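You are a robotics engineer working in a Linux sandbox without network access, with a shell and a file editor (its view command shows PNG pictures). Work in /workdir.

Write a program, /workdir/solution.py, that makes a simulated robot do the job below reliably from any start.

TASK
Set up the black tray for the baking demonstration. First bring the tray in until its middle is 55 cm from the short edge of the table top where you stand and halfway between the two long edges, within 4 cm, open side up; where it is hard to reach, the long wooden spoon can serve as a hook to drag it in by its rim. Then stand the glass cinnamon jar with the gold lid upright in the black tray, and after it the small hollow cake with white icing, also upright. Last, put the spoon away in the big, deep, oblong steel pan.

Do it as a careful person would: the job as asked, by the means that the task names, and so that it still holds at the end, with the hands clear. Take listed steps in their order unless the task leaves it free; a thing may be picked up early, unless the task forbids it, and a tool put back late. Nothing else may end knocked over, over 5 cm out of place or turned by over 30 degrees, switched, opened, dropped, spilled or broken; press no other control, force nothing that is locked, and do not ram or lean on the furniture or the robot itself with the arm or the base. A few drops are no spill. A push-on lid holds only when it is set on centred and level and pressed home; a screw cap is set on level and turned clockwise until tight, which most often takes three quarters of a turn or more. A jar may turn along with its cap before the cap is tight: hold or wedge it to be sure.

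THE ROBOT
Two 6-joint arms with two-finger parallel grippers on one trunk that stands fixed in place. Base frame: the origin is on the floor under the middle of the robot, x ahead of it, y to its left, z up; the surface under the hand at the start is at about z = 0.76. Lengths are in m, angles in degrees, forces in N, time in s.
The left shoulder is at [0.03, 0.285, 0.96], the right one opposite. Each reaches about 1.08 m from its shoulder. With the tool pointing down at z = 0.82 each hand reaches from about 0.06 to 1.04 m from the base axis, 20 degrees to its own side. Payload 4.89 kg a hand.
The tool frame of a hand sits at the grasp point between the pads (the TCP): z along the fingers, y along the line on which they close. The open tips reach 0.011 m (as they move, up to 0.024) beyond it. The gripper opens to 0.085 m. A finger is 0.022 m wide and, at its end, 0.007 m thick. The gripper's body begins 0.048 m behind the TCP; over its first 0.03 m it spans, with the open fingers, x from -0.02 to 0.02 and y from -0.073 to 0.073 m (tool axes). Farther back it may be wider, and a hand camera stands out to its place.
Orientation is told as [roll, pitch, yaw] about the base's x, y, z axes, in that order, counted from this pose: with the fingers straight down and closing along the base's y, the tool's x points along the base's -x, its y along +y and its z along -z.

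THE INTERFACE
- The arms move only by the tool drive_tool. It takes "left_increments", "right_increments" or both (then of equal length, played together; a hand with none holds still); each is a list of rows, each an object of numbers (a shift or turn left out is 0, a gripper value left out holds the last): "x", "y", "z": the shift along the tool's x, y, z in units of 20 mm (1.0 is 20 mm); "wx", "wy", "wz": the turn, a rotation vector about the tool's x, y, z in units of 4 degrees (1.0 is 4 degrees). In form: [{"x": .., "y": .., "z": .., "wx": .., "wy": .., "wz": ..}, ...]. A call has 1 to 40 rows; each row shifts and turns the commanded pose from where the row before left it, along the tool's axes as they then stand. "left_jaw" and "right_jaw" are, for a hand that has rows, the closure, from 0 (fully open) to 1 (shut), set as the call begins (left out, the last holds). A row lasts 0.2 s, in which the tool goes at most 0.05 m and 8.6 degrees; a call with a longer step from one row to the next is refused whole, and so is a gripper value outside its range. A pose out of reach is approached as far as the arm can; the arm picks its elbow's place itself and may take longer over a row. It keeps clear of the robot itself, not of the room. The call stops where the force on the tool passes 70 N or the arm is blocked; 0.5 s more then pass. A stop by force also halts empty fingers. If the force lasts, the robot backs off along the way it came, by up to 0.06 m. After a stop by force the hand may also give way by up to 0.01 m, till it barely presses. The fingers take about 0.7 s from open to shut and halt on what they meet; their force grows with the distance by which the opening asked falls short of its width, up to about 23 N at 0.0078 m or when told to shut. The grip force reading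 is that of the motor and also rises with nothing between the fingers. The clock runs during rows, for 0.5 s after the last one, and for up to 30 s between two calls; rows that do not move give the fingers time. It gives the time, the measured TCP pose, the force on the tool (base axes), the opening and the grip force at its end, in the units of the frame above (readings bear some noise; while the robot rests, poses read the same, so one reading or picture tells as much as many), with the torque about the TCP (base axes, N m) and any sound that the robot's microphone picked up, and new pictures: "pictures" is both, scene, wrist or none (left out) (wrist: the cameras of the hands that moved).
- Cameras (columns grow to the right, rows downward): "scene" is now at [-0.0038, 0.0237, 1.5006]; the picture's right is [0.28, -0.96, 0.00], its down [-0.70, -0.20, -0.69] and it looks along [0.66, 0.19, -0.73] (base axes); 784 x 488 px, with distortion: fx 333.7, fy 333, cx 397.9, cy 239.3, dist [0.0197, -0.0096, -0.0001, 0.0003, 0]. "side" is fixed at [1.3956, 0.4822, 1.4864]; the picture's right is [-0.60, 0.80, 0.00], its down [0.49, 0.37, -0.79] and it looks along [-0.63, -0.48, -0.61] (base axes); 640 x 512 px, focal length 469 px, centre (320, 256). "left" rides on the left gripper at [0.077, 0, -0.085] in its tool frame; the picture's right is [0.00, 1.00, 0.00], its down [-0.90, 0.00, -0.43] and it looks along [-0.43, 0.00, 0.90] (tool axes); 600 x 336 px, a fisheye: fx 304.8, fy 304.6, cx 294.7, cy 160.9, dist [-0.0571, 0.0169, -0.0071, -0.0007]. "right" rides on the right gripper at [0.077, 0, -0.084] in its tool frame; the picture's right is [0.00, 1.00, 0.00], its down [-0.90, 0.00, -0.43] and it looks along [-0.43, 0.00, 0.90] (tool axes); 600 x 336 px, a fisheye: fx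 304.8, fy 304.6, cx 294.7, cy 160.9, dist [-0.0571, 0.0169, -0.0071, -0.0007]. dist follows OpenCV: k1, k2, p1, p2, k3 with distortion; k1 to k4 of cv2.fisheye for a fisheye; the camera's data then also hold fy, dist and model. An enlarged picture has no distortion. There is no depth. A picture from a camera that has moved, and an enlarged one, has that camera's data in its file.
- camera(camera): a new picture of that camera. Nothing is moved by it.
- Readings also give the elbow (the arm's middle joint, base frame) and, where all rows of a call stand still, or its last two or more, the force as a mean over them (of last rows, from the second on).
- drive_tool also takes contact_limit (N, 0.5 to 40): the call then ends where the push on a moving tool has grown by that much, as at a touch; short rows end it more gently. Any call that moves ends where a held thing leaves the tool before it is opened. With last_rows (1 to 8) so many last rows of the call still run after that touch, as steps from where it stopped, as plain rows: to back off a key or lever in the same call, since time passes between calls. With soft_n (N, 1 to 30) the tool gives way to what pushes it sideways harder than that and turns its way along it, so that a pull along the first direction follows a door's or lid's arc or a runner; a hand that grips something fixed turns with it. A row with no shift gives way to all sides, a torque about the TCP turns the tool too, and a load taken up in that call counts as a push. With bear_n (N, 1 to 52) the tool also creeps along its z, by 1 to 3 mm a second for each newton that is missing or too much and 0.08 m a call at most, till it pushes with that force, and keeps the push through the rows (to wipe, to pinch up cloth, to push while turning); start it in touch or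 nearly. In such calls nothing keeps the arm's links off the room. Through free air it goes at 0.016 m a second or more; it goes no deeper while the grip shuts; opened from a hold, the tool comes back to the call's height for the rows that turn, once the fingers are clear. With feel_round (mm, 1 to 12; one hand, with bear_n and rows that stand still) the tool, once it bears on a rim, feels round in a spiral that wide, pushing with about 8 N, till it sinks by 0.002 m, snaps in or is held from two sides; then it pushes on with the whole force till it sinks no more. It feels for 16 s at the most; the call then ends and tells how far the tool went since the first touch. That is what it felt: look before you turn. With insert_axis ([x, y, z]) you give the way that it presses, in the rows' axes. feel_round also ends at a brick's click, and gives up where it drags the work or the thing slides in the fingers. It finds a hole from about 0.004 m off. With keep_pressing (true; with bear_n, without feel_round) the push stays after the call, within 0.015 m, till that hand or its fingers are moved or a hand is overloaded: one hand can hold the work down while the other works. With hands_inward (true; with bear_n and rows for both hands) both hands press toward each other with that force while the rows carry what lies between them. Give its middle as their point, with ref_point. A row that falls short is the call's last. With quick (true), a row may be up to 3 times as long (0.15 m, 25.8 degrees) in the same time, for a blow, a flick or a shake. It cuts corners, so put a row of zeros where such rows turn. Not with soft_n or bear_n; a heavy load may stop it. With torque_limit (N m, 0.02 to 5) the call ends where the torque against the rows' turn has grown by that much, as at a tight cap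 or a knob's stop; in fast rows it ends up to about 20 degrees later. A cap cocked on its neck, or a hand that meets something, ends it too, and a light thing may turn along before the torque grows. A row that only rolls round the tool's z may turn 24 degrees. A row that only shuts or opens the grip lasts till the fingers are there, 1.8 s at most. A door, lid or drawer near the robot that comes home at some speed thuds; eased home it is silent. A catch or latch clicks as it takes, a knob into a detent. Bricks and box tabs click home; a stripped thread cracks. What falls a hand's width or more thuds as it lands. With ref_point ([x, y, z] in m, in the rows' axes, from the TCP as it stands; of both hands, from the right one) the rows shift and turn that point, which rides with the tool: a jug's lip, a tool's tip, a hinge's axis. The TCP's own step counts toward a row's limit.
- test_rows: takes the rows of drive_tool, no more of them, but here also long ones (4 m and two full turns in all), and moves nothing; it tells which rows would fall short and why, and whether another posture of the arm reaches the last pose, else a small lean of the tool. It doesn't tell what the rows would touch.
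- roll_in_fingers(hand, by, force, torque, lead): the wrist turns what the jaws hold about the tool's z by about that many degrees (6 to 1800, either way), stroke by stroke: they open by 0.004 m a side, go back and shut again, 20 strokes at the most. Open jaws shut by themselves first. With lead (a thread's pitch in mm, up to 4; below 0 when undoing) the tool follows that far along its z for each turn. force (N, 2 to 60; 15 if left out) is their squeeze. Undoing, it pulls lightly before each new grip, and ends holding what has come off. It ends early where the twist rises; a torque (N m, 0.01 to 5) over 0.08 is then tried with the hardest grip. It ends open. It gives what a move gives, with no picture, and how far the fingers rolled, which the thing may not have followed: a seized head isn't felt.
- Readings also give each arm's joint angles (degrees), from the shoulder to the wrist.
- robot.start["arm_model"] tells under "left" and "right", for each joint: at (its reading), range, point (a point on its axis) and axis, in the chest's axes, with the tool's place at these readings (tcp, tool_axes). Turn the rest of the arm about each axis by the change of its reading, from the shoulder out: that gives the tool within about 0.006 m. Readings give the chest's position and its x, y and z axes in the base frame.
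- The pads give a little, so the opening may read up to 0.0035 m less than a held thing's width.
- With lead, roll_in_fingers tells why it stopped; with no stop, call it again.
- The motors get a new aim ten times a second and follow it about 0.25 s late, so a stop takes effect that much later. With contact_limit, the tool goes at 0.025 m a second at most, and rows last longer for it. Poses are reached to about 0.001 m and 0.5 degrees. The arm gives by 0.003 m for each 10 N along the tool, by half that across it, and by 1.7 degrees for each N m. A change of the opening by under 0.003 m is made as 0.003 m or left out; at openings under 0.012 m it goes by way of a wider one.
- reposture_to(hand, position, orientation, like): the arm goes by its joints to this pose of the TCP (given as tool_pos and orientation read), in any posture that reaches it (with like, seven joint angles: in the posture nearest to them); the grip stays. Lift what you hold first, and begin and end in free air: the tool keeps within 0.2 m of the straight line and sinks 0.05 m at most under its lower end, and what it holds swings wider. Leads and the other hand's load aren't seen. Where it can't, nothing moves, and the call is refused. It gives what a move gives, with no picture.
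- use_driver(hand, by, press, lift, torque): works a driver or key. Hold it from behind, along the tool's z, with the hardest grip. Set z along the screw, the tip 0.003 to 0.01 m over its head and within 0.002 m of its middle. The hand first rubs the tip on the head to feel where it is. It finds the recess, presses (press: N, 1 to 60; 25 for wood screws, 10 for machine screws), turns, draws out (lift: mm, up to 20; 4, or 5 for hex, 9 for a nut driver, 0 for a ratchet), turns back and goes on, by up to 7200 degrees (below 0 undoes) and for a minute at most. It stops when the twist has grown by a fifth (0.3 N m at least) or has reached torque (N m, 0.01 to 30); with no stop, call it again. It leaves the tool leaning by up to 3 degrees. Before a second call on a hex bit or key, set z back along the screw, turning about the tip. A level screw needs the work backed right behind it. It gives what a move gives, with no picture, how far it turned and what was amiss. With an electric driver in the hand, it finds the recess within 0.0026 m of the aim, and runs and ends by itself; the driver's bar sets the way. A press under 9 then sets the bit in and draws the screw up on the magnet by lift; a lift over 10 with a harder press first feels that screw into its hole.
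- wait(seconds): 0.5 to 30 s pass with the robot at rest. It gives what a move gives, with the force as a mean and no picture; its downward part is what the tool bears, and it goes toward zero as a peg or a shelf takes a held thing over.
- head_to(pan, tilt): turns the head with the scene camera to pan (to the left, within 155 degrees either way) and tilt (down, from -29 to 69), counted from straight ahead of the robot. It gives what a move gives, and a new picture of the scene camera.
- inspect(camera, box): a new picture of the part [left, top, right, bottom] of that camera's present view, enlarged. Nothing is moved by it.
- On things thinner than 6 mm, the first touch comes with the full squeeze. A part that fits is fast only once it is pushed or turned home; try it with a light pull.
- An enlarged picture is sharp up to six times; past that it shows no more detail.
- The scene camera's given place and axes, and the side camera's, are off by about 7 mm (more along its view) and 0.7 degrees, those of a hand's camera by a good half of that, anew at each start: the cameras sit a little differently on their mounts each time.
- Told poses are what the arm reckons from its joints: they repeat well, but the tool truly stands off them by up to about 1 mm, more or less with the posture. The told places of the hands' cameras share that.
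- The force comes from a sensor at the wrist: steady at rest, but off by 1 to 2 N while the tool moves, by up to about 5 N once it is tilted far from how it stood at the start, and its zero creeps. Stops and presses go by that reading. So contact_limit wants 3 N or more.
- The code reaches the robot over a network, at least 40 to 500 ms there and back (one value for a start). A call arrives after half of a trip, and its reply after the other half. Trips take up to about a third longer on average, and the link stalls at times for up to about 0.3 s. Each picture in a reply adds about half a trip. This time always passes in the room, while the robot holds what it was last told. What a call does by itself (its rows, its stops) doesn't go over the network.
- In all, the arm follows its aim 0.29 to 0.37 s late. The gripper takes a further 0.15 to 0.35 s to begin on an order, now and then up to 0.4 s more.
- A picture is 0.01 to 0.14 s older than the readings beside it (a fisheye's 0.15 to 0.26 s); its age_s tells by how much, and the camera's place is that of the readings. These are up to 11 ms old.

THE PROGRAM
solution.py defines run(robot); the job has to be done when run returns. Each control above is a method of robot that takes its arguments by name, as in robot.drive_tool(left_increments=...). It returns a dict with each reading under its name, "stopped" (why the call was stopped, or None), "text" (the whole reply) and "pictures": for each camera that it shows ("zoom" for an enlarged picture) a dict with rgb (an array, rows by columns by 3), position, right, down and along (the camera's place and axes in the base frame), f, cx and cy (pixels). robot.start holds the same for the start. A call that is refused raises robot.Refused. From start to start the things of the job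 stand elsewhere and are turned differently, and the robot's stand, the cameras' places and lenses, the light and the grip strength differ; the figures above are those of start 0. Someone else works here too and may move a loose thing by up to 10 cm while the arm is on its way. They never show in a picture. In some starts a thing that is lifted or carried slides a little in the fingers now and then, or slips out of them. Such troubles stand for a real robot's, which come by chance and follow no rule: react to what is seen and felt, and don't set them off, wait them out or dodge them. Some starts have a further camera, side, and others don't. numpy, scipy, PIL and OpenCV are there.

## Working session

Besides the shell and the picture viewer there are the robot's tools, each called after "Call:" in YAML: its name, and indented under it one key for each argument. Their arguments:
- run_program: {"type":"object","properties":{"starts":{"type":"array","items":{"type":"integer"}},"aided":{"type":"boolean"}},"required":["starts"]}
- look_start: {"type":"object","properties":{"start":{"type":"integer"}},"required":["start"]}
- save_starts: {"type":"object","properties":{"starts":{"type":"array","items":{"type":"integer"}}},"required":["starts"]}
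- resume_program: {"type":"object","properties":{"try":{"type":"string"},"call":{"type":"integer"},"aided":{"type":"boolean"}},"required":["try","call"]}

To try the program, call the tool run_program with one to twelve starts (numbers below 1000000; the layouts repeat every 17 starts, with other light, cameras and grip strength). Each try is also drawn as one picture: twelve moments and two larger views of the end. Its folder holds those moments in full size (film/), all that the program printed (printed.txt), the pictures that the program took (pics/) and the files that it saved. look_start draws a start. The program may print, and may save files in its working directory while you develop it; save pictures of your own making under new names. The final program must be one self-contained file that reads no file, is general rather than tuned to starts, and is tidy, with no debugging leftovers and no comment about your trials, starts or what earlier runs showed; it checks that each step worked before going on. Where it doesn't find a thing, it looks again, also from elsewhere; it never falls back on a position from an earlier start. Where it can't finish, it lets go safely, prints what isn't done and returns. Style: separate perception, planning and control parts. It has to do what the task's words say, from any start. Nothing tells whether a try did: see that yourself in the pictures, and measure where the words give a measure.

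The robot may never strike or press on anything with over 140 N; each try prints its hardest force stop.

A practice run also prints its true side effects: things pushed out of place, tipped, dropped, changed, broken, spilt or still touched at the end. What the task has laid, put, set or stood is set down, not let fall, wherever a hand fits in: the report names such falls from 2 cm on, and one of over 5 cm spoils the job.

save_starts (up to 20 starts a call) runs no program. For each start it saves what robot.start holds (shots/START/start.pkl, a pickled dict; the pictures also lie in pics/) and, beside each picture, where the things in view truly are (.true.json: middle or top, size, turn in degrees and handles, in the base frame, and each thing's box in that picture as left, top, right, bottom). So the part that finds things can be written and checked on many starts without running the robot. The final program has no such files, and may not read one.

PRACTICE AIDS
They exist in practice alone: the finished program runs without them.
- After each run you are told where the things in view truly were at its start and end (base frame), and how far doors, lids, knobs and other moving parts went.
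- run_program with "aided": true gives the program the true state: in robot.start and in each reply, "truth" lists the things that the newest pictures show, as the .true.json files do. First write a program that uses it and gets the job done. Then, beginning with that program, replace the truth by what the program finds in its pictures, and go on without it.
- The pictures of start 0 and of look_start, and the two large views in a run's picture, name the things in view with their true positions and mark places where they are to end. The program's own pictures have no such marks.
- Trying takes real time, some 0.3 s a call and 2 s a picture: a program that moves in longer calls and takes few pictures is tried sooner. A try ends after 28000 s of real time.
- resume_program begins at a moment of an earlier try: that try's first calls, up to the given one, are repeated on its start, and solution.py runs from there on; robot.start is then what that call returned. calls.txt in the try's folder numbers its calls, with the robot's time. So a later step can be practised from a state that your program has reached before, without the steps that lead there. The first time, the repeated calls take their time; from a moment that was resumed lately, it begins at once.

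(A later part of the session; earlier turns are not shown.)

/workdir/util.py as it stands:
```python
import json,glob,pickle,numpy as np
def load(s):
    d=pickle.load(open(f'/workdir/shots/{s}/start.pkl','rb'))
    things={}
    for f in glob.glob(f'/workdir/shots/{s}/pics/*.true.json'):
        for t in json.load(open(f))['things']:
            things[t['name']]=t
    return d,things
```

```bash
cd /workdir && cat dev/control.py dev/job.py
```

```text
# ======================================================================================
# Control
# ======================================================================================

FINGERS_DOWN = np.diag([-1.0, 1.0, -1.0])
ROW_SHIFT, ROW_TURN, ROW_TIME, MOST_ROWS = 0.02, 4.0, 0.2, 40
BRISK, STEADY, SLOW, GENTLE, CREEP = 0.20, 0.12, 0.06, 0.025, 0.008     # speeds in m/s

# openings: those that the fingers close to in turn, until the squeeze (N) is firm.
# Less squeeze than slack, or less opening than narrowest, tells of empty fingers.
Hold = namedtuple("Hold", "openings firm slack narrowest")
HOLDS = {"jar": Hold([0.0], 8.0, 1.0, 0.045), "spoon": Hold([0.0], 8.0, 1.0, 0.005),
         "cake": Hold([0.053, 0.0498, 0.0466], 0.9, 0.15, 0.04)}       # the cake is soft and very light
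LONGEST_SLIDE = 0.045       # how much lower than it was gripped a thing may hang in the fingers


class Trouble(Exception):
    """Something went otherwise than planned; the step may be tried again."""


class Missing(Trouble):
    """A thing was looked for all over the table, in vain."""


class Hand:
    """One arm with its gripper and camera."""

    def __init__(self, robot, side):
        self.robot, self.side = robot, side
        self.arm = Arm(side, robot.start)
        self.reading = robot.start

    @property
    def pose(self):
        turn = Rotation.from_euler("xyz", self.reading[self.side + "_orientation"], degrees=True)
        return make_pose(self.reading[self.side + "_tool_pos"], turn.as_matrix() @ FINGERS_DOWN)

    @property
    def opening(self):
        return self.reading[self.side + "_gripper_width"]

    @property
    def squeeze(self):
        return self.reading[self.side + "_grasp_force"]

    def _drive(self, rows, opening=None, **options):
        if opening is not None:
            options[self.side + "_jaw"] = float(np.clip(1 - opening / OPEN, 0, 1))
        try:
            self.reading = self.robot.drive_tool(**{self.side + "_increments": rows}, **options)
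        except self.robot.Refused as refusal:
            raise Trouble(f"the robot refused a move: {refusal}") from refusal
        return self.reading["stopped"]

    def _rows(self, path, speed):
        """Rows that run from the present pose along the path, easing in and out."""
        path = np.concatenate([self.pose[None], path])
        turn_speed = np.radians(38.0 if speed >= BRISK else 28.0)
        times = [max(np.linalg.norm(place_of(b) - place_of(a)) / speed,
                     np.linalg.norm(turn_between(a, b)) / turn_speed, 1e-6) for a, b in zip(path, path[1:])]
        times = np.concatenate([[0], np.cumsum(times)])
        shares = np.concatenate([[0.5], np.ones(int(times[-1] / ROW_TIME)), [0.5]])
        rows, last = [], path[0]
        for index in np.interp(np.cumsum(shares) / shares.sum() * times[-1], times, np.arange(len(path))):
            i = min(int(index), len(path) - 2)
            pose = between(path[i], path[i + 1], [index - i])[0]
            shift = last[:3, :3].T @ (place_of(pose) - place_of(last)) / ROW_SHIFT
            turn = np.degrees(turn_between(last, pose)) / ROW_TURN
            rows.append(dict(zip(("x", "y", "z", "wx", "wy", "wz"), map(float, (*shift, *turn)))))
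            last = pose
        return rows

    def follow(self, path, speed=STEADY, opening=None, **options):
        """Moves through the poses; returns why the robot stopped early, or None."""
        rows = self._rows(np.reshape(path, (-1, 4, 4)), speed)
        for first in range(0, len(rows), MOST_ROWS):
            stopped = self._drive(rows[first:first + MOST_ROWS], opening, **options)
            if stopped:
                return stopped
        return None

    def go(self, path, speed=STEADY, opening=None):
        """A move that is expected to meet nothing."""
        stopped = self.follow(path, speed, opening)
        miss = np.linalg.norm(place_of(self.pose) - place_of(np.reshape(path, (-1, 4, 4))[-1]))
        if stopped or miss > 0.015:
            raise Trouble(f"the {self.side} hand didn't get there: {stopped or 'out of reach'}")

    def feel(self, goal, speed=GENTLE, force=4.0):
        """Moves towards the goal till it touches something; returns the way that is left."""
        self.follow(goal, speed, contact_limit=force)
        return np.linalg.norm(place_of(self.pose) - place_of(goal))

    def travel(self, goal, things, opening=None):
        for leg in self.arm.free_way(self.pose, goal, things, max(self.opening, opening or 0)):
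            self.go(leg, BRISK, opening)

    def set_opening(self, opening):
        if self._drive([{}], opening):      # a light touch can end the call before the fingers are there
            self._drive([{}], opening)

    def steady_squeeze(self):
        """Waits until the fingers have come to rest, and returns their mean squeeze."""
        readings = [(self.opening, self.squeeze)]
        for _ in range(12):
            if self._drive([{}] * 3):
                readings.clear()
            readings.append((self.opening, self.squeeze))
            if len(readings) >= 3 and np.ptp(readings[-3:], axis=0)[0] < 0.0007:
                break
        return np.mean(readings[-3:], axis=0)[1]

    def take_picture(self):
        self._drive([{}], pictures="wrist")
        return self.reading["pictures"][self.side]


class Load:
    """A jar, cake or spoon in a hand."""

    def __init__(self, hand, name, pose):
        self.hand, self.name, self.hold = hand, name, HOLDS[name]
        self.held = inverse(hand.pose) @ pose
        self.held[1, 3] = 0.0           # the fingers bring it to their middle
        self.width, self.aloft = hand.opening, False

    @property
    def pose(self):
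        return self.hand.pose @ self.held

    def is_held(self):
        """Once it is aloft only the opening counts: a light thing may hang in the fingers unfelt."""
        squeezed = self.hand.squeeze > self.hold.firm or self.hand.steady_squeeze() > self.hold.slack
        return (squeezed or self.aloft) and self.hand.opening > self.hold.narrowest

    def grasp(self):
        """Closes the fingers no further than it takes to hold the thing."""
        for opening in self.hold.openings:
            self.hand.set_opening(opening)
            if self.hand.steady_squeeze() > self.hold.firm and self.hand.opening > self.hold.narrowest:
                self.width = self.hand.opening
                return
        raise Trouble(f"the fingers didn't get hold of the {self.name}")

    def sits_as_gripped(self):
        return abs(self.hand.opening - self.width) < 0.001 and (self.aloft or self.hand.squeeze > self.hold.firm)

    def _move(self, poses, speed=STEADY, **options):
        """Takes the thing through the poses, or till it touches something if a contact_limit is given.

        The robot also stops where a light grip only wavers; then the move goes on.
        """
        path = np.reshape(poses, (-1, 4, 4)) @ inverse(self.held)
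        for _ in range(4):
            stopped = self.hand.follow(path, speed, **options) or ""
            wavered = "left the tool" in stopped and (options or self.sits_as_gripped())
            if not self.is_held():
                raise Trouble(f"the {self.name} slipped out of the fingers")
            if stopped and not (wavered or options):
                break
            if not wavered:
                return
            nearest = np.argmin(np.linalg.norm(place_of(path) - place_of(self.hand.pose), axis=1))
            path = path[min(nearest + 1, len(path) - 1):]
        raise Trouble(f"the {self.name} slid in the fingers or met something")

    def carry(self, target, things, extra_height=0.0):
        """Lifts the thing and brings it over the target."""
        up, across, _ = carry_legs(self.name, self.pose, target, without(things, self.name))
        self._move(shifted(up[-1], extra_height * UP), SLOW)
        self.aloft = True
        self._move(shifted(across[1:], extra_height * UP))

    def note_slide(self, picture):
        """Measures how far the spoon has slid along its handle."""
        seen = find([picture], LOOKS[self.name], self.pose, (0.03, 0.002), 2)
        if seen.score > LOOKS[self.name].sure:
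            self.held = self.held @ level_pose((inverse(self.pose) @ seen.pose)[0, 3], 0.0, 0.0)

    def set_down(self, spot):
        """Lowers the thing until it is felt to stand."""
        height = self.pose[2, 3] - spot[2, 3]
        self._move(shifted(spot, height * UP), SLOW)
        self._move(shifted(spot, min(height, 0.015) * UP), GENTLE, contact_limit=4.0)
        if self.pose[2, 3] - spot[2, 3] > LONGEST_SLIDE:
            raise Trouble(f"something is in the way of the {self.name}")
        self._move(shifted(spot, -0.003 * UP), CREEP, contact_limit=3.0)

    def put_back(self, origin, things):
        """Sets the thing down where it came from or, failing that, on whatever is under it."""
        try:
            if gap(self.pose, origin) > 0.01:
                self.carry(origin, things, LONGEST_SLIDE)
            self.set_down(origin)
        except Trouble:
            if self.is_held():
                self.hand.feel(shifted(self.hand.pose, (TABLE_Z - self.pose[2, 3]) * UP), force=3.0)


# ======================================================================================
# The job
# ======================================================================================

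VIEW_DISTANCES = {"tray": 0.37, "pan": 0.34, "spoon": 0.31, "tub": 0.33, "jar": 0.28, "cake": 0.28}
SEARCH_DISTANCE = 0.40      # for a wider view, when a thing isn't at its likeliest place
# along and across the table, the camera's distance, and the hand's heading counted from the table's length
SURVEY_VIEWS = ((0.26, 0.14, 0.35, -75), (0.12, 0.0, 0.45, 0), (0.42, 0.0, 0.47, 0), (0.30, -0.02, 0.33, 75))
RETREATS = {"tray": 0.06, "jar": 0.085, "cake": 0.085, "spoon": 0.13}
HOMES = {"jar": "tray", "cake": "tray", "spoon": "pan"}
TRAY_TOLERANCE = 0.018
MOST_DEEDS = 14             # tries of all steps together
MOST_SEARCHES = 2           # fruitless searches of the whole table

Step = namedtuple("Step", "words is_done do")


class Scene:
    """Knows where the table and the things are, and moves head and hands to see them."""

    def __init__(self, robot):
        self.robot = robot
        self.hands = [Hand(robot, side) for side in ("left", "right")]
        self.mounts = {hand.side: np.eye(4) for hand in self.hands}
        self.table, self.overview, self.head_pan, self.things = None, None, 0.0, {}

    def on_table(self, along, across=0.0):
        return self.table @ level_pose(along, across, 0.0)

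    def park(self, but=None):
        for hand in self.hands:
            if hand is not but and gap(hand.pose, hand.arm.rest_pose()) > 0.01:
                hand.travel(hand.arm.rest_pose(), self.things, OPEN)

    def head_picture(self):
        self.park()
        return Picture(self.robot.head_to(pan=self.head_pan, tilt=50.0)["pictures"]["scene"])

    def hand_picture(self, hand):
        picture = Picture(hand.take_picture(), self.mounts[hand.side])
        picture.hide_fingers(hand.pose, hand.opening)
        return picture

    def view(self, target, distance, hands, heading=None):
        """A picture of a point, by whichever of the hands sees it best; None if it is beyond them."""
        merit, pose, hand = max(((*plan_view(hand.arm, target, self.things, hand.pose, distance, heading), hand)
                                 for hand in hands), key=lambda view: view[0])
        if not np.isfinite(merit):
            return None
        self.park(but=hand)
        hand.travel(pose, self.things, OPEN)
        return self.hand_picture(hand)

    def find_table(self):
        """The table from the head camera: its pose lies in the middle of the near edge, x along it."""
        for pan in (0.0, 35.0, -35.0):
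            self.head_pan = pan
            self.overview = self.head_picture()
            seen = find([self.overview], LOOKS["table"], level_pose(0.35, 0.0), (0.3, 0.5), 80)
            if seen.score > LOOKS["table"].sure and seen.share > 0.8:
                self.table = seen.pose
                return
        raise Trouble("the table wasn't found")

    def survey(self):
        """Each hand looks at the table from several sides, to learn how its camera sits; returns the pictures."""
        pictures = []
        for hand in self.hands:
            views = [self.view(place_of(self.on_table(along, across)), distance, [hand], yaw_of(self.table) + turn)
                     for along, across, distance, turn in SURVEY_VIEWS]
            views = [picture for picture in views if picture]
            self.mounts[hand.side] = find_mount(views, self.table)
            for picture in views:
                picture.pose = picture.told_pose @ self.mounts[hand.side]
            pictures += views
        return pictures

    def measure_table(self, pictures):
        """The table's edges from the hand cameras, which are more exact than the head's."""
        for picture, (name, pose) in product(pictures, self.things.items()):
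            picture.hide_thing(name, pose)
        seen = find(pictures, LOOKS["table"]._replace(step=0.006), self.table, 0.04, 3)
        if seen.score < LOOKS["table"].sure:
            raise Trouble("the table's edges weren't found")
        self.table = seen.pose

    def settled(self, name, pose):
        """The pose at the height of whatever is under it."""
        under = [holder for holder in ("tray", "pan") if name in HOMES and self.holds(holder, place_of(pose))]
        return level_pose(*place_of(pose)[:2], TABLE_Z + sum(SHAPES[holder].floor for holder in under), yaw_of(pose))

    def holds(self, holder, points):
        if holder not in self.things:
            return False
        local = apply(inverse(self.things[holder]), np.reshape(points, (-1, 3)))
        return bool((outline_distance(SHAPES[holder], local[:, :2]) < 0).all())

    def guesses(self, name):
        """Places to look for a thing, the likeliest first."""
        def best_in(picture):
            return find([picture], LOOKS[name], self.on_table(0.55), (0.55, SIDE)).pose

        yield self.things[name] if name in self.things else best_in(self.overview)
        picture = self.head_picture()
        for _ in range(3):
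            guess = best_in(picture)
            picture.hide_thing(name, guess)
            yield guess
        for along, across in product((0.15, 0.42, 0.69, 0.96), (-0.16, 0.16)):
            yield self.on_table(along, across)

    def locate(self, name, effort=None):
        """Finds a thing with a hand camera, from right above it as far as the arms allow."""
        look, distance = LOOKS[name], VIEW_DISTANCES[name]
        for guess in islice(self.guesses(name), effort):
            for _ in range(3):
                guess = self.settled(name, guess)
                picture = self.view(middle_of(name, guess), distance, self.hands)
                seen = picture and find([picture], look, guess, 0.17)
                if not seen or seen.score < 0.8 * look.sure or seen.share < 0.25:
                    break
                if gap(seen.pose, guess) < 0.05 and seen.score > look.sure and seen.share > 0.4:
                    self.things[name] = self.settled(name, seen.pose)
                    return self.things[name]
                guess = seen.pose
            distance = SEARCH_DISTANCE
        raise Missing(f"the {name} wasn't found")

    def confirm(self, name, picture):
        """Checks in a close picture that a thing is still where it was, and brings its pose up to date."""
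        known, look = self.things[name], LOOKS[name]
        for other, pose in without(self.things, name).items():
            if other in HOMES and self.holds(name, place_of(pose)):
                picture.hide_thing(other, pose)
        there, nearby = find([picture], look, known, 0.0, 0), find([picture], look, known, 0.12, 15)
        moved = nearby.score > look.sure and nearby.score * nearby.share > there.score * there.share + 0.08
        if moved or (there.share > 0.15 and there.score < 0.05):
            raise Trouble(f"the {name} isn't where it was")
        if name != "tray" and there.score > look.sure:      # of the tray too little shows from close by
            self.things[name] = there.pose


class Job:
    def __init__(self, robot):
        self.scene = Scene(robot)
        self.things, self.hands = self.scene.things, self.scene.hands
        self.steps = [Step("bring the tray in", self.tray_is_in, self.bring_tray_in)] + [
            Step(f"put the {name} in the {home}", partial(self.is_home, name), partial(self.put_home, name))
            for name, home in HOMES.items()]
        self.left_to_do = self.steps
        self.blocked = []           # grips that the fingers couldn't get to

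    def get_ready(self):
        self.scene.find_table()
        pictures = self.scene.survey()
        with suppress(Trouble):
            self.scene.locate("tub", effort=1)      # it only matters as something to keep clear of
        for name in ("pan", "spoon", "jar", "cake"):
            self.scene.locate(name)
        self.scene.measure_table(pictures)

    def choose(self, what, planner, *task):
        """The better of the two hands' plans, and that hand; the other one is put out of the way."""
        plan = best_of(planner(hand.arm, self.things, self.blocked, *task) for hand in self.hands)
        if plan is None:
            raise Trouble(f"neither hand can {what}")
        hand = next(hand for hand in self.hands if hand.side == plan.side)
        self.scene.park(but=hand)
        return plan, hand

    def reach(self, hand, name, grip):
        """Brings the open fingers round a thing, looking twice on the way whether it is still there."""
        offset = place_of(grip) - place_of(self.things[name])
        hand.travel(backed(grip, APPROACH), self.things, OPENINGS[name])
        try:
            for distance in (0.055, 0.0):
                self.scene.confirm(name, self.scene.hand_picture(hand))
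                grip = make_pose(place_of(self.things[name]) + offset, grip[:3, :3])
                if distance:
                    hand.go(backed(grip, distance))
            if hand.feel(grip, force=5.0) > 0.005:
                self.blocked.append(grip)
                raise Trouble(f"the fingers touched something on their way to the {name}")
        except Trouble:
            hand.follow(backed(grip, APPROACH))
            raise

    def let_go(self, hand, name):
        hand.set_opening(OPENINGS[name])
        risen = shifted(hand.pose, 0.015 * UP)
        hand.follow([risen, backed(risen, RETREATS[name])])

    # ---- the tray ----

    def tray_is_in(self):
        return gap(self.scene.locate("tray"), self.scene.on_table(TRAY_GOAL)) < TRAY_TOLERANCE

    def bring_tray_in(self):
        goal = place_of(self.scene.on_table(TRAY_GOAL))
        riders = [name for name in HOMES if self.scene.holds("tray", place_of(self.things[name]))]
        plan, hand = self.choose("draw the tray in", plan_drag, goal, riders)
        tray = self.things["tray"]
        self.reach(hand, "tray", plan.grip)
        try:
            hand.set_opening(0.0)
            if not 0.001 < hand.opening < 0.012:
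                raise Trouble("the fingers didn't get hold of the tray's rim")
            path, start = drag_path(hand.pose, tray, plan.target), hand.pose
            hand.follow(np.concatenate([shifted(path, 0.003 * UP), path[-1:]]), SLOW)
            for name in riders + ["tray"]:
                self.things[name] = self.scene.settled(name, hand.pose @ inverse(start) @ self.things[name])
        finally:
            self.let_go(hand, "tray")

    # ---- jar, cake and spoon ----

    def is_home(self, name):
        if HOMES[name] != "tray":       # the tray has just been looked at
            self.scene.locate(HOMES[name])
        return self.scene.holds(HOMES[name], place_of(self.scene.locate(name)))

    def spots(self, name):
        if name == "spoon":
            return pan_spots(self.things["pan"])
        return tray_spots(self.things["tray"], self.things["cake"] if name == "jar" else None)

    def put_home(self, name):
        plan, hand = self.choose(f"put the {name} in the {HOMES[name]}", plan_transfer, name, self.spots(name))
        self.reach(hand, name, plan.grip)
        origin = self.things[name]
        load = Load(hand, name, origin)
        try:
            load.grasp()
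            spot = self.carry_over(load, plan.target)
            load.set_down(spot)
        except Trouble:
            if load.is_held():
                load.put_back(origin, self.things)
            raise
        finally:
            self.things[name] = self.scene.settled(name, load.pose)
            self.let_go(hand, name)

    def carry_over(self, load, spot):
        """Carries the load to above its spot, and looks whether its home is still there; returns the spot."""
        home = HOMES[load.name]
        in_home = inverse(self.things[home]) @ spot
        load.carry(spot, self.things)
        picture = self.scene.hand_picture(load.hand)
        if load.name == "spoon":
            load.note_slide(picture)
        picture.hide_thing(load.name, load.pose)
        self.scene.confirm(home, picture)
        return self.things[home] @ in_home

    # ---- the whole ----

    def next_step(self):
        """Looks at each step's outcome in turn; returns the first step that isn't done, or None."""
        for i, step in enumerate(self.steps):
            if not step.is_done():
                self.left_to_do = self.steps[i:]
                return step
        self.left_to_do = []
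        return None

    def carry_out(self):
        self.get_ready()
        searches = 0
        for _ in range(MOST_DEEDS):
            try:
                step = self.next_step()
                if step is None:
                    return
                step.do()
            except Trouble as trouble:
                searches += isinstance(trouble, Missing)
                if searches == MOST_SEARCHES:
                    raise
                print(f"Trouble: {trouble}. Looking again.")
        if self.next_step():
            raise Trouble("too many tries went wrong")


def run(robot):
    job = Job(robot)
    try:
        job.carry_out()
        print("The tray is in, jar and cake stand in it, and the spoon lies in the pan.")
    except (Trouble, robot.Refused) as trouble:
        print(f"Giving up: {trouble}. Not done: {'; '.join(step.words for step in job.left_to_do)}.")
    with suppress(Trouble, robot.Refused):
        job.scene.park()
```

```bash
cd /workdir && cat dev/proxy.py dev/trace.py dev/t_plan.py dev/t_plan2.py dev/h.py; cat /tmp/v.py; ls runs
```

```text
class Proxy:
    """Development only: logs every call."""
    def __init__(s,robot):
        s._r=robot; s.start=robot.start; s.Refused=robot.Refused; s.f=open('log.txt','w'); s.n=0; s.last=robot.start; s.pics=0; s.truth={t['name']:t for t in robot.start.get('truth') or []}
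    def __getattr__(s,name):
        fn=getattr(s._r,name)
        def call(**k):
            rep=fn(**k); s.n+=1; s.last=rep
            s.pics+=len(rep.get('pictures') or {})
            for t in rep.get('truth') or []:
                o=s.truth.get(t['name']); s.truth[t['name']]=t
                if o and 'centre' in t and np.linalg.norm(np.subtract(o['centre'],t['centre']))>0.003: print('      truth',t['name'],o['centre'],'->',t['centre'],'yaw',o['yaw'],t['yaw'],'tilt',t['tilt'],file=s.f)
            side='left' if 'left_increments' in k else 'right' if 'right_increments' in k else None
            args={a:(len(b) if 'incr' in a else round(b,3) if isinstance(b,float) else b) for a,b in k.items()}
            txt=f"  [{s.n}] {name} {args} t={rep.get('t')}"
            if side: txt+=f" p={rep[side+'_tool_pos']} w={rep[side+'_gripper_width']} g={rep[side+'_grasp_force']} F={rep[side+'_force']}"
            if rep.get('stopped'): txt+=' STOP '+rep['stopped'][:90]
            extra=[l for l in rep['text'].split('\n') if not l.startswith(('left','right','t:','chest','head','stopped')) and name=='drive_tool']
            print(txt.replace("_increments","").replace("'",""),*extra,file=s.f,flush=True)
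            return rep
        return call


# ---- development only ----
import builtins, functools, pickle, time
np.set_printoptions(suppress=True,precision=4,linewidth=200)
_NAMES={'black tray':'tray','sealed cinnamon jar':'jar','mini iced cake':'cake','wooden spoon':'spoon','deep steel pan':'pan','lidded tub':'tub'}
_run,_find,_mount=run,find,find_mount
def run(robot):
    robot=Proxy(robot); log=functools.partial(builtins.print,file=robot.f,flush=True)
    def both(*a,**k):
        builtins.print(*a,**k)
        if not k: log('PRINT',*a)
    def truth():
        return {_NAMES[t['name']]:t for t in robot.truth.values() if t['name'] in _NAMES}
    def find(pictures,look,around,reach,turn=180.0):
        t=time.process_time(); r=_find(pictures,look,around,reach,turn); name=[k for k,v in LOOKS.items() if v.edges is look.edges][0]
        T=truth().get(name); e=''
        if T: e=f" err {1000*(r.pose[0,3]-T['centre'][0]):.0f},{1000*(r.pose[1,3]-T['centre'][1]):.0f} yaw {wrap(yaw_of(r.pose)-T['yaw'],look.period or 1):.0f}"
        tb=robot.truth.get('skirted table top')
        if name=='table' and tb:
            yaw=wrap(tb['yaw']+180); E=inverse(level_pose(*(np.array(tb['top'])-direction(yaw)*0.348)[:2],0.76,yaw))@r.pose@level_pose(0.55,0,0); e=f" goalerr {1000*E[0,3]:.0f},{1000*E[1,3]:.0f} yaw {yaw_of(E):.1f}"
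        log(f"FIND {name} #{robot.n} reach {reach} at {place_of(r.pose)} yaw {yaw_of(r.pose):.1f} moved {1000*gap(r.pose,around):.0f} score {r.score:.2f} share {r.share:.2f}{e} cpu {time.process_time()-t:.1f}")
        return r
    def find_mount(p,t):
        M=_mount(p,t); log('MOUNT',M[:3,3]*1000,Rotation.from_matrix(M[:3,:3]).as_rotvec(degrees=True)); return M
    shots=[]; _hp,_head=Scene.hand_picture,Scene.head_picture
    def keep(cam,tool=None,opening=None,mount=np.eye(4)):
        import inspect
        shots.append(dict(call=robot.n,cam=cam,pic={k:v for k,v in robot.last['pictures'][cam].items() if k!='rgb'},tool=tool,opening=opening,mount=mount,truth=dict(robot.truth),tag=[f.function for f in inspect.stack()[2:5]]))
    def hp(s,hand):
        P=_hp(s,hand); keep(hand.side,hand.pose,hand.opening,s.mounts[hand.side]); return P
    def head(s,*a):
        P=_head(s,*a); keep('scene'); return P
    Scene.hand_picture,Scene.head_picture=hp,head
    globals().update(print=both,find=find,find_mount=find_mount)
    try: _run(robot)
    finally: pickle.dump(shots,open('shots.pkl','wb'))
import sys,time; sys.path.insert(0,'/workdir')
exec(open('/workdir/dev/base.py').read()); exec(open('/workdir/dev/planning.py').read())
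from util import load
np.set_printoptions(suppress=True,precision=3,linewidth=200)
NAMES={'black tray':'tray','sealed cinnamon jar':'jar','mini iced cake':'cake','wooden spoon':'spoon','deep steel pan':'pan','lidded tub':'tub'}
def truth_things(T):
    th={NAMES[n]:level_pose(t['centre'][0],t['centre'][1],0.761 if n=='black tray' else 0.76,t['yaw']) for n,t in T.items() if n in NAMES}
    tb=T['skirted table top']; yaw=wrap(tb['yaw']+180); o=np.array(tb['top'])-direction(yaw)*0.898
    return level_pose(o[0],o[1],0.76,yaw),th
def desc(arm,g):
    return '%s pos %s tilt %.0f q %s'%(arm.side,place_of(g),np.degrees(np.arcsin(-g[2,0])),arm.joints_for(g).round(0))
if __name__=='__main__':
  for s in range(17):
    d,T=load(s); arms={k:Arm(k,d) for k in ('left','right')}
    if s==0:
      for k,a in arms.items():
        P=make_pose(d[k+'_tool_pos'],Rotation.from_euler('xyz',d[k+'_orientation'],degrees=True).as_matrix()@np.diag([-1,1,-1]))
        print(a.upper,a.fore,a.wrist,a.upper_offset,a.wrist_offset,a.hand,a.joints_for(P),d[k+'_joint angles'],np.abs(a.pose_at(a.joints_for(P))-P).max(),place_of(a.rest_pose()))
        q=np.array([20,30,60,120,70,-100.]); print(a.joints_for(a.pose_at(q)))
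    table,th=truth_things(T); goal=apply(table,[[0.55,0,0]])[0]
    t=time.time(); p=best_of(plan_drag(a,th,[],goal,[]) for a in arms.values())
    print(s,'tray %.2f'%p.merit,desc(arms[p.side],p.grip),'turn %.0f'%wrap(yaw_of(p.target)-yaw_of(th['tray'])),'%.1fs'%(time.time()-t)); th['tray']=p.target
    for n in ('jar','cake','spoon'):
        t=time.time(); p=best_of(plan_transfer(a,th,[],n,pan_spots(th['pan']) if n=='spoon' else tray_spots(th['tray'])) for a in arms.values())
        if p is None: print('   ',n,'NONE'); continue
        print('   ',n,'%.2f'%p.merit,desc(arms[p.side],p.grip),'->',arms[p.side].joints_for(p.target@inverse(th[n])@p.grip).round(0),'%.1fs'%(time.time()-t)); th[n]=p.target
# planner feasibility when one thing has been moved by up to 10 cm
from t_plan import *
rng=np.random.default_rng(int(sys.argv[1])); fails=0;N=0
for s in range(17):
    d,T=load(s); arms=[Arm(k,d) for k in ('left','right')]
    for moved in ('tray','jar','cake','spoon'):
        table,th=truth_things(T); th.setdefault('tub',table@level_pose(0.238,0.25,0,5)); goal=apply(table,[[0.55,0,0]])[0]
        def move():
            for _ in range(200):
                P=shifted(th[moved],direction(rng.uniform(0,360))*rng.uniform(.06,.1))@level_pose(0,0,0,rng.uniform(-10,10))
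                pts=apply(P,cover_points(moved)); loc=apply(inverse(table),pts)
                if abs(loc[:,1]).max()<0.33 and room_from(without(th,moved),pts)>0.012 and not any(outline_distance(SHAPES[h],apply(inverse(th[h]),pts)[:,:2]).min()<0 for h in('tray','pan') if h!=moved):
                    th[moved]=P; return
        N+=1; out=[]
        for n in('tray','jar','cake','spoon'):
            if n==moved: move(); loc=place_of(inverse(table)@th[n])[:2]
            if n=='tray': p=best_of(plan_drag(a,th,[],goal,[]) for a in arms)
            else: p=best_of(plan_transfer(a,th,[],n,pan_spots(th['pan']) if n=='spoon' else tray_spots(th['tray'])) for a in arms)
            if p is None: print(s,'moved',moved,'to',loc,place_of(th[moved])[:2],'NO PLAN for',n); fails+=1; break
            th[n]=p.target
            if n==moved:
                if p.merit<-6: print(s,moved,loc,'merit %.1f'%p.merit)
                break
print(fails,N)
import sys,pickle,glob,time
sys.path.insert(0,'/workdir/dev')
from ds import *
def load_code(*parts):
    g={}
    src=''.join(open(f'/workdir/dev/{p}.py').read() for p in parts)
    open('/tmp/_code.py','w').write(src)
    exec(compile(src,'/tmp/_code.py','exec'),g); return g
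NAMES={'black tray':'tray','sealed cinnamon jar':'jar','mini iced cake':'cake','wooden spoon':'spoon','deep steel pan':'pan','lidded tub':'tub'}
LONG={v:k for k,v in NAMES.items()}
np.set_printoptions(suppress=True,precision=4,linewidth=200)
import os
def true_pose(G,x,n):
    t=x['truth'].get(LONG[n])
    if t is None: return None
    return G['level_pose'](t['centre'][0],t['centre'][1],0.76 if n in('pan','tub') else t['centre'][2]-G['SHAPES'][n].height/2,t['yaw'])
def mounts_of(G,n,d):
    f=f'/workdir/runs/{n}/mounts.pkl'
    if os.path.exists(f): return pickle.load(open(f,'rb'))
    M={'scene':np.eye(4)}
    for side in('left','right'):
        Ps=[]
        for x in d['data']:
            if x['tag']=='survey' and x['cam']==side:
                P=G['Picture'](x['pic']); P.hide_fingers(*x['hands'][side]); Ps.append(P)
        M[side]=G['find_mount'](Ps,d['table'])
    pickle.dump(M,open(f,'wb')); return M
def pictures(G,pat='0*',sel=lambda x:True):
    for n,d in runs(pat):
        M=mounts_of(G,n,d)
        first={}
        for x in d['data'][::-1]: first.update(x['truth'])
        for x in d['data']: x['truth']={**first,**x['truth']}
        for i,x in enumerate(d['data']):
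            if sel(x):
                P=G['Picture'](x['pic'],M[x['cam']])
                if x['cam']!='scene': P.hide_fingers(*x['hands'][x['cam']])
                yield f'{n[4:]}:{i}',d,x,P

def draw(G,P,look,pose,im,col=(0,255,0)):
    for e in look.edges:
        for uv in P.pixels(G['apply'](pose,e.points[::12])):
            if abs(uv).max()<2000: cv2.circle(im,(int(round(uv[0])),int(round(uv[1]))),0,col,-1)
def err(G,T,P,period):
    e=G['inverse'](T)@P; return e[0,3]*1000,e[1,3]*1000,G['wrap'](G['yaw_of'](e),period) if period else 0

def shots(G,pat,sel=lambda x:True):
    """pictures of traced runs: yields (name, x, Picture)"""
    for f in sorted(glob.glob(f'/workdir/runs/{pat}/shots.pkl')):
        D=os.path.dirname(f); S=pickle.load(open(f,'rb'))
        files=[p for p in sorted(glob.glob(D+'/pics/*.png'),key=lambda p:int(os.path.basename(p).split('_')[0])) if not os.path.basename(p).startswith('000')]
        first={}
        for x in S[::-1]: first.update(x['truth'])
        for x,p in zip(S,files):
            assert x['cam'] in os.path.basename(p),(p,x['call'])
            x['truth']={**first,**x['truth']}; x['file']=p
            if sel(x):
                x['pic']['rgb']=cv2.imread(p)[:,:,::-1].copy()
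                P=G['Picture'](x['pic'],x['mount'])
                if x['cam']!='scene': P.hide_fingers(x['tool'],x['opening'])
                yield f"{D.split('start')[-1]}#{x['call']}",x,P
import sys; sys.path.insert(0,'/workdir/dev')
from h import *
G=load_code('base','perception','planning'); globals().update(G)
ims=[]
for a in sys.argv[2:]:
    run,calls=a.split(':'); calls=[int(c) for c in calls.split(',')]
    for n,x,P in shots(G,run,lambda x:x['call'] in calls):
        im=x['pic']['rgb'].copy(); cv2.putText(im,n,(5,20),0,0.6,(0,255,0),1); ims.append(im)
sheet(ims,int(sys.argv[1])); print(len(ims))
002_start0
003_start0
004_start1
004_start3
004_start5
005_start0
005_start3
005_start5
006_start5
007_start3
008_start24
008_start25
008_start27
008_start29
008_start31
008_start33
010_start40
010_start41
011_start43
011_start44
011_start45
011_start46
011_start47
011_start48
011_start49
011_start50
012_start44
012_start48
012_start51
012_start52
012_start53
012_start54
012_start55
012_start56
012_start57
012_start58
012_start59
012_start60
013_start52
013_start55
013_start61
013_start62
013_start63
013_start64
013_start65
013_start66
013_start67
013_start68
013_start69
013_start70
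014_start64
014_start68
014_start69
014_start70
015_start55
015_start57
015_start62
015_start64
015_start68
015_start70
016_start64
017_start52
017_start55
017_start57
017_start60
017_start61
017_start63
017_start64
017_start70
018_start52
018_start60
018_start63
018_start71
018_start72
018_start73
018_start74
018_start75
018_start76
018_start77
018_start78
018_start79
```

```bash
cd /workdir/dev && sed -i "s/tray_spots(th\['tray'\])/tray_spots(th['tray'],th['cake'] if n=='jar' else None)/" t_plan.py t_plan2.py && timeout 550 python t_plan.py 2>&1 | cut -c1-170
```

```text
0.4249787501413421 0.39194879763262575 0.10006749000000002 0.1380115931283213 0.13400955729701128 0.24196526 [12.457  2.762 86.671 89.433 90.    12.457] [12.4, 2.7, 0.0, 
[  20.   30.   60.  120.   70. -100.]
0.4250009046918998 0.39203052112076064 0.09998220999999999 0.13798351263010528 0.13398283710560333 0.24208037 [-2.032  8.044 87.275 95.319 90.    -1.932] [-2.0, 8.1, 0.0,
[  20.   30.   60.  120.   70. -100.]
0 tray -1.49 right pos [ 0.882 -0.074  0.801] tilt -0 q [ 14.  69.  31. 100.  90.  80.] turn -15 0.2s
    jar -0.23 right pos [ 0.705 -0.294  0.817] tilt -0 q [ -1.  35.  95. 130.  90.  -1.] -> [ 21.  50.  65. 115.  90.  19.] 0.4s
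    cake -0.57 right pos [ 0.93  -0.294  0.817] tilt 15 q [ -1.  57.  59. 130.  90.  -1.] -> [ 17.  61.  49. 121.  81. -38.] 0.2s
    spoon -1.19 left pos [0.578 0.138 0.785] tilt -0 q [ 15.  31. 108. 139.  90. 105.] -> [ 47.  36.  97. 133.  90. 102.] 0.1s
1 tray -1.03 left pos [0.883 0.138 0.801] tilt -0 q [ 10.  64.  42. 105.  90. -84.] turn 0 0.2s
    jar -0.14 left pos [ 0.658 -0.14   0.817] tilt 0 q [ 34.  54.  58. 112.  90.   4.] -> [ 15.  44.  76. 121.  90.   1.] 0.2s
    cake -1.67 right pos [ 1.065 -0.177  0.817] tilt -40 q [  1.  80.  23. 137.  67. 150.] -> [ 16.  68.  43. 126.  53. 114.] 0.1s
    spoon -1.19 left pos [0.578 0.238 0.785] tilt -0 q [  5.  27. 115. 142.  90.  95.] -> [ 40.  28. 112. 140.  90.  95.] 0.0s
2 tray -0.92 left pos [0.804 0.093 0.801] tilt -0 q [ 14.  54.  60. 115.  90. -77.] turn 0 0.2s
    jar -0.21 right pos [ 0.702 -0.248  0.817] tilt -0 q [  3.  35.  94. 129.  90.   3.] -> [ 22.  51.  64. 115.  90.   9.] 0.2s
    cake -0.51 right pos [ 0.97  -0.23   0.817] tilt 15 q [  4.  65.  41. 122.  91.   4.] -> [ 17.  60.  51. 125.  83. -26.] 0.1s
    spoon -1.19 left pos [0.578 0.138 0.785] tilt -0 q [ 15.  31. 108. 139.  90. 105.] -> [ 47.  36.  97. 133.  90. 102.] 0.1s
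3 tray -0.78 left pos [0.821 0.147 0.801] tilt -0 q [  10.   54.   61.  115.   90. -101.] turn 0 0.2s
    jar -0.15 left pos [ 0.653 -0.152  0.817] tilt 0 q [ 35.  55.  57. 112.  90.  -3.] -> [ 13.  44.  77. 121.  90.  15.] 0.3s
    cake -4.34 right pos [ 1.102 -0.185  0.817] tilt -54 q [  0.  90.  12. 152.  66. 161.] -> [ 14.  64.  66. 172.  53. 146.] 0.1s
    spoon -1.19 left pos [0.578 0.238 0.785] tilt -0 q [  5.  27. 115. 142.  90.  95.] -> [ 40.  28. 112. 140.  90.  95.] 0.1s
4 tray -0.97 left pos [0.835 0.147 0.801] tilt -0 q [ 10.  56.  58. 114.  90. -82.] turn 0 0.2s
    jar -0.54 left pos [ 0.77  -0.117  0.817] tilt 0 q [28. 68. 32. 99. 90. -2.] -> [ 14.  50.  65. 115.  90. -23.] 0.6s
    cake -1.24 right pos [ 0.871 -0.196  0.817] tilt 28 q [  5.  50.  80. 157.  85.  -9.] -> [ 16.  72.  30. 118.  67. -54.] 0.7s
    spoon -1.17 left pos [0.628 0.238 0.785] tilt -0 q [  5.  32. 107. 139.  90.  95.] -> [ 37.  31. 107. 138.  90.  92.] 0.1s
5 tray -1.26 right pos [ 0.864 -0.316  0.801] tilt -0 q [ -2.  54.  61. 115.  90. 114.] turn -15 0.1s
    jar -0.35 right pos [ 0.542 -0.367  0.817] tilt 0 q [-10.  17. 125. 142.  90.  -2.] -> [  3.  46.  73. 119.  90.  11.] 0.3s
    cake -0.49 right pos [ 0.924 -0.746  0.817] tilt 15 q [-29.  64.  44. 123.  90.   1.] -> [ -3.  51.  70. 135.  88.  -8.] 0.1s
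    spoon -0.93 left pos [ 0.804 -0.013  0.785] tilt -0 q [ 21.  63.  45. 109.  90.  66.] -> [ 39.  38.  95. 132.  90.  48.] 0.1s
6 tray -0.66 left pos [0.863 0.097 0.801] tilt -0 q [ 13.  63.  43. 106.  90.   3.] turn 0 0.2s
    jar -0.23 left pos [ 0.587 -0.143  0.817] tilt 0 q [ 37.  48.  71. 118.  90.  -8.] -> [ 14.  44.  77. 121.  90. -26.] 0.3s
    cake -0.63 right pos [ 0.814 -0.194  0.817] tilt 15 q [  7.  45.  81. 141.  92.   7.] -> [ 24.  68.  35. 118.  87. -12.] 0.6s
    spoon -1.19 left pos [0.578 0.238 0.785] tilt -0 q [  5.  27. 115. 142.  90.  95.] -> [ 40.  28. 112. 140.  90.  95.] 0.0s
7 tray -1.31 left pos [0.981 0.116 0.805] tilt 18 q [  8.  75.  24. 113.  79. -37.] turn 0 0.1s
    jar -0.41 left pos [ 0.645 -0.086  0.817] tilt 0 q [ 31.  48.  70. 118.  90.   1.] -> [  3.  51.  63. 114.  90. -26.] 1.0s
    cake -1.45 right pos [ 1.023 -0.079  0.817] tilt -40 q [  5.  79.  25. 133.  62. 141.] -> [ 22.  60.  60. 136.  53. 116.] 0.1s
    spoon -1.17 left pos [0.578 0.338 0.785] tilt -0 q [ -6.  25. 119. 144.  90.  84.] -> [ 31.  21. 125. 146.  90.  86.] 0.1s
8 tray -1.10 right pos [ 0.965 -0.169  0.805] tilt 18 q [ 10.  69.  37. 122.  98.  27.] turn 0 0.1s
    jar -0.37 right pos [ 0.66  -0.344  0.817] tilt 0 q [ -6.  29. 105. 134.  90.   2.] -> [ 17.  58.  50. 108.  90.  54.] 0.4s
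    cake -0.69 right pos [ 1.015 -0.373  0.817] tilt 15 q [ -6.  71.  30. 116.  89.  -5.] -> [  6.  43.  84. 137.  79. -48.] 0.2s
    spoon -1.19 left pos [0.578 0.038 0.785] tilt -0 q [ 24.  36.  99. 135.  90. 114.] -> [ 53.  46.  79. 125.  90. 107.] 0.0s
9 tray -0.75 right pos [ 0.841 -0.022  0.801] tilt -0 q [ 18.  65.  39. 104.  90.  38.] turn 0 0.3s
    jar -0.33 right pos [ 0.705 -0.192  0.817] tilt 0 q [  8.  38.  90. 127.  90.   1.] -> [ 30.  63.  41. 103.  90. -20.] 0.3s
    cake -1.08 right pos [ 1.012 -0.146  0.817] tilt 28 q [  6.  71.  35. 133.  83. -14.] -> [ 18.  58.  61. 142.  74. -32.] 0.1s
    spoon -1.19 left pos [0.578 0.238 0.785] tilt -0 q [  5.  27. 115. 142.  90.  95.] -> [ 40.  28. 112. 140.  90.  95.] 0.1s
10 tray -1.09 right pos [ 0.852 -0.008  0.801] tilt -0 q [ 19.  69.  31. 100.  90.  98.] turn 0 0.2s
    jar -0.13 right pos [ 0.8   -0.237  0.817] tilt 0 q [  4.  47.  73. 119.  90.  -4.] -> [ 21.  50.  65. 115.  90. -14.] 0.2s
    cake -1.55 right pos [ 1.068 -0.288  0.817] tilt 28 q [ -1.  79.  20. 126.  86.  -8.] -> [ 16.  60.  57. 142.  76. -28.] 0.3s
    spoon -1.19 left pos [0.578 0.138 0.785] tilt -0 q [ 15.  31. 108. 139.  90. 105.] -> [ 47.  36.  97. 133.  90. 102.] 0.1s
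11 tray -0.79 left pos [0.859 0.136 0.801] tilt -0 q [ 10.  60.  50. 109.  90. -75.] turn 0 0.2s
    jar -0.22 left pos [ 0.589 -0.191  0.817] tilt 0 q [ 40.  53.  61. 114.  90.  -5.] -> [ 15.  45.  75. 120.  90.  10.] 0.3s
    cake -0.58 right pos [ 0.898 -0.204  0.817] tilt 15 q [  6.  55.  62. 132.  92.   6.] -> [ 24.  70.  30. 114.  84. -21.] 0.2s
    spoon -1.19 left pos [0.578 0.238 0.785] tilt -0 q [  5.  27. 115. 142.  90.  95.] -> [ 40.  28. 112. 140.  90.  95.] 0.1s
12 tray -0.65 right pos [ 0.858 -0.069  0.801] tilt -0 q [ 15.  64.  41. 105.  90.  99.] turn 0 0.2s
    jar -0.56 left pos [ 0.693 -0.3    0.818] tilt 15 q [ 41.  72.  28. 115.  91.   3.] -> [ 17.  57.  57. 127.  83. -27.] 0.4s
    cake -1.69 right pos [ 1.099 -0.351  0.817] tilt -40 q [ -8.  82.  20. 137.  71. 156.] -> [  2.  54.  70. 135.  51. 107.] 0.1s
    spoon -1.18 left pos [0.628 0.088 0.785] tilt -0 q [ 19.  38.  96. 133.  90. 109.] -> [ 47.  44.  83. 127.  90. 102.] 0.1s
13 tray -0.65 left pos [0.765 0.171 0.801] tilt -0 q [  9.  46.  77. 123.  90. -77.] turn 0 0.3s
    jar -0.17 left pos [ 0.624 -0.126  0.817] tilt 0 q [ 34.  50.  67. 117.  90.  -3.] -> [ 10.  48.  69. 117.  90. -13.] 0.5s
    cake -0.15 right pos [ 0.832 -0.193  0.817] tilt 0 q [  7.  52.  62. 114.  90.  -1.] -> [ 23.  63.  39. 103.  90. -13.] 0.3s
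    spoon -1.19 left pos [0.578 0.238 0.785] tilt -0 q [  5.  27. 115. 142.  90.  95.] -> [ 40.  28. 112. 140.  90.  95.] 0.0s
14 tray -1.50 right pos [ 0.931 -0.267  0.801] tilt -0 q [  1.  67.  35. 102.  90.  88.] turn 15 0.1s
    jar -0.54 right pos [ 0.576 -0.272  0.817] tilt -0 q [  2.  22. 116. 139.  90.   2.] -> [  9.  65.  36. 101.  90. -26.] 0.6s
    cake -1.12 right pos [ 1.025 -0.593  0.817] tilt 28 q [-20.  69.  39. 135.  81. -18.] -> [ -3.  61.  55. 135.  70. -43.] 0.2s
    spoon -1.26 left pos [0.86  0.043 0.785] tilt -0 q [ 17.  68.  36. 104.  90.  62.] -> [ 32.  37.  95. 132.  90. 112.] 0.1s
15 tray -0.70 left pos [0.861 0.225 0.801] tilt -0 q [  4.  56.  57. 113.  90.   6.] turn 0 0.3s
    jar -0.28 left pos [ 0.67  -0.223  0.817] tilt 0 q [ 38.  67.  34. 100.  90.   0.] -> [ 19.  48.  70. 118.  90. -34.] 0.2s
    cake -0.47 right pos [ 0.949 -0.245  0.817] tilt 15 q [  3.  61.  50. 126.  91.   3.] -> [ 21.  64.  43. 121.  85. -20.] 0.1s
    spoon -1.19 left pos [0.578 0.188 0.785] tilt -0 q [ 10.  29. 112. 141.  90. 100.] -> [ 44.  32. 105. 137.  90.  99.] 0.0s
16 tray -0.66 left pos [0.883 0.084 0.801] tilt -0 q [ 14.  68.  33. 101.  90. -73.] turn 0 0.2s
    jar -0.18 left pos [ 0.596 -0.275  0.817] tilt 0 q [ 44.  65.  37. 102.  90.  -1.] -> [ 17.  54.  58. 112.  90.  -9.] 0.4s
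    cake -0.22 right pos [ 0.926 -0.228  0.817] tilt -0 q [  4.  67.  33. 100.  90.   4.] -> [ 17.  55.  57. 111.  90. -22.] 0.1s
    spoon -1.19 left pos [0.578 0.138 0.785] tilt -0 q [ 15.  31. 108. 139.  90. 105.] -> [ 47.  36.  97. 133.  90. 102.] 0.0s
```

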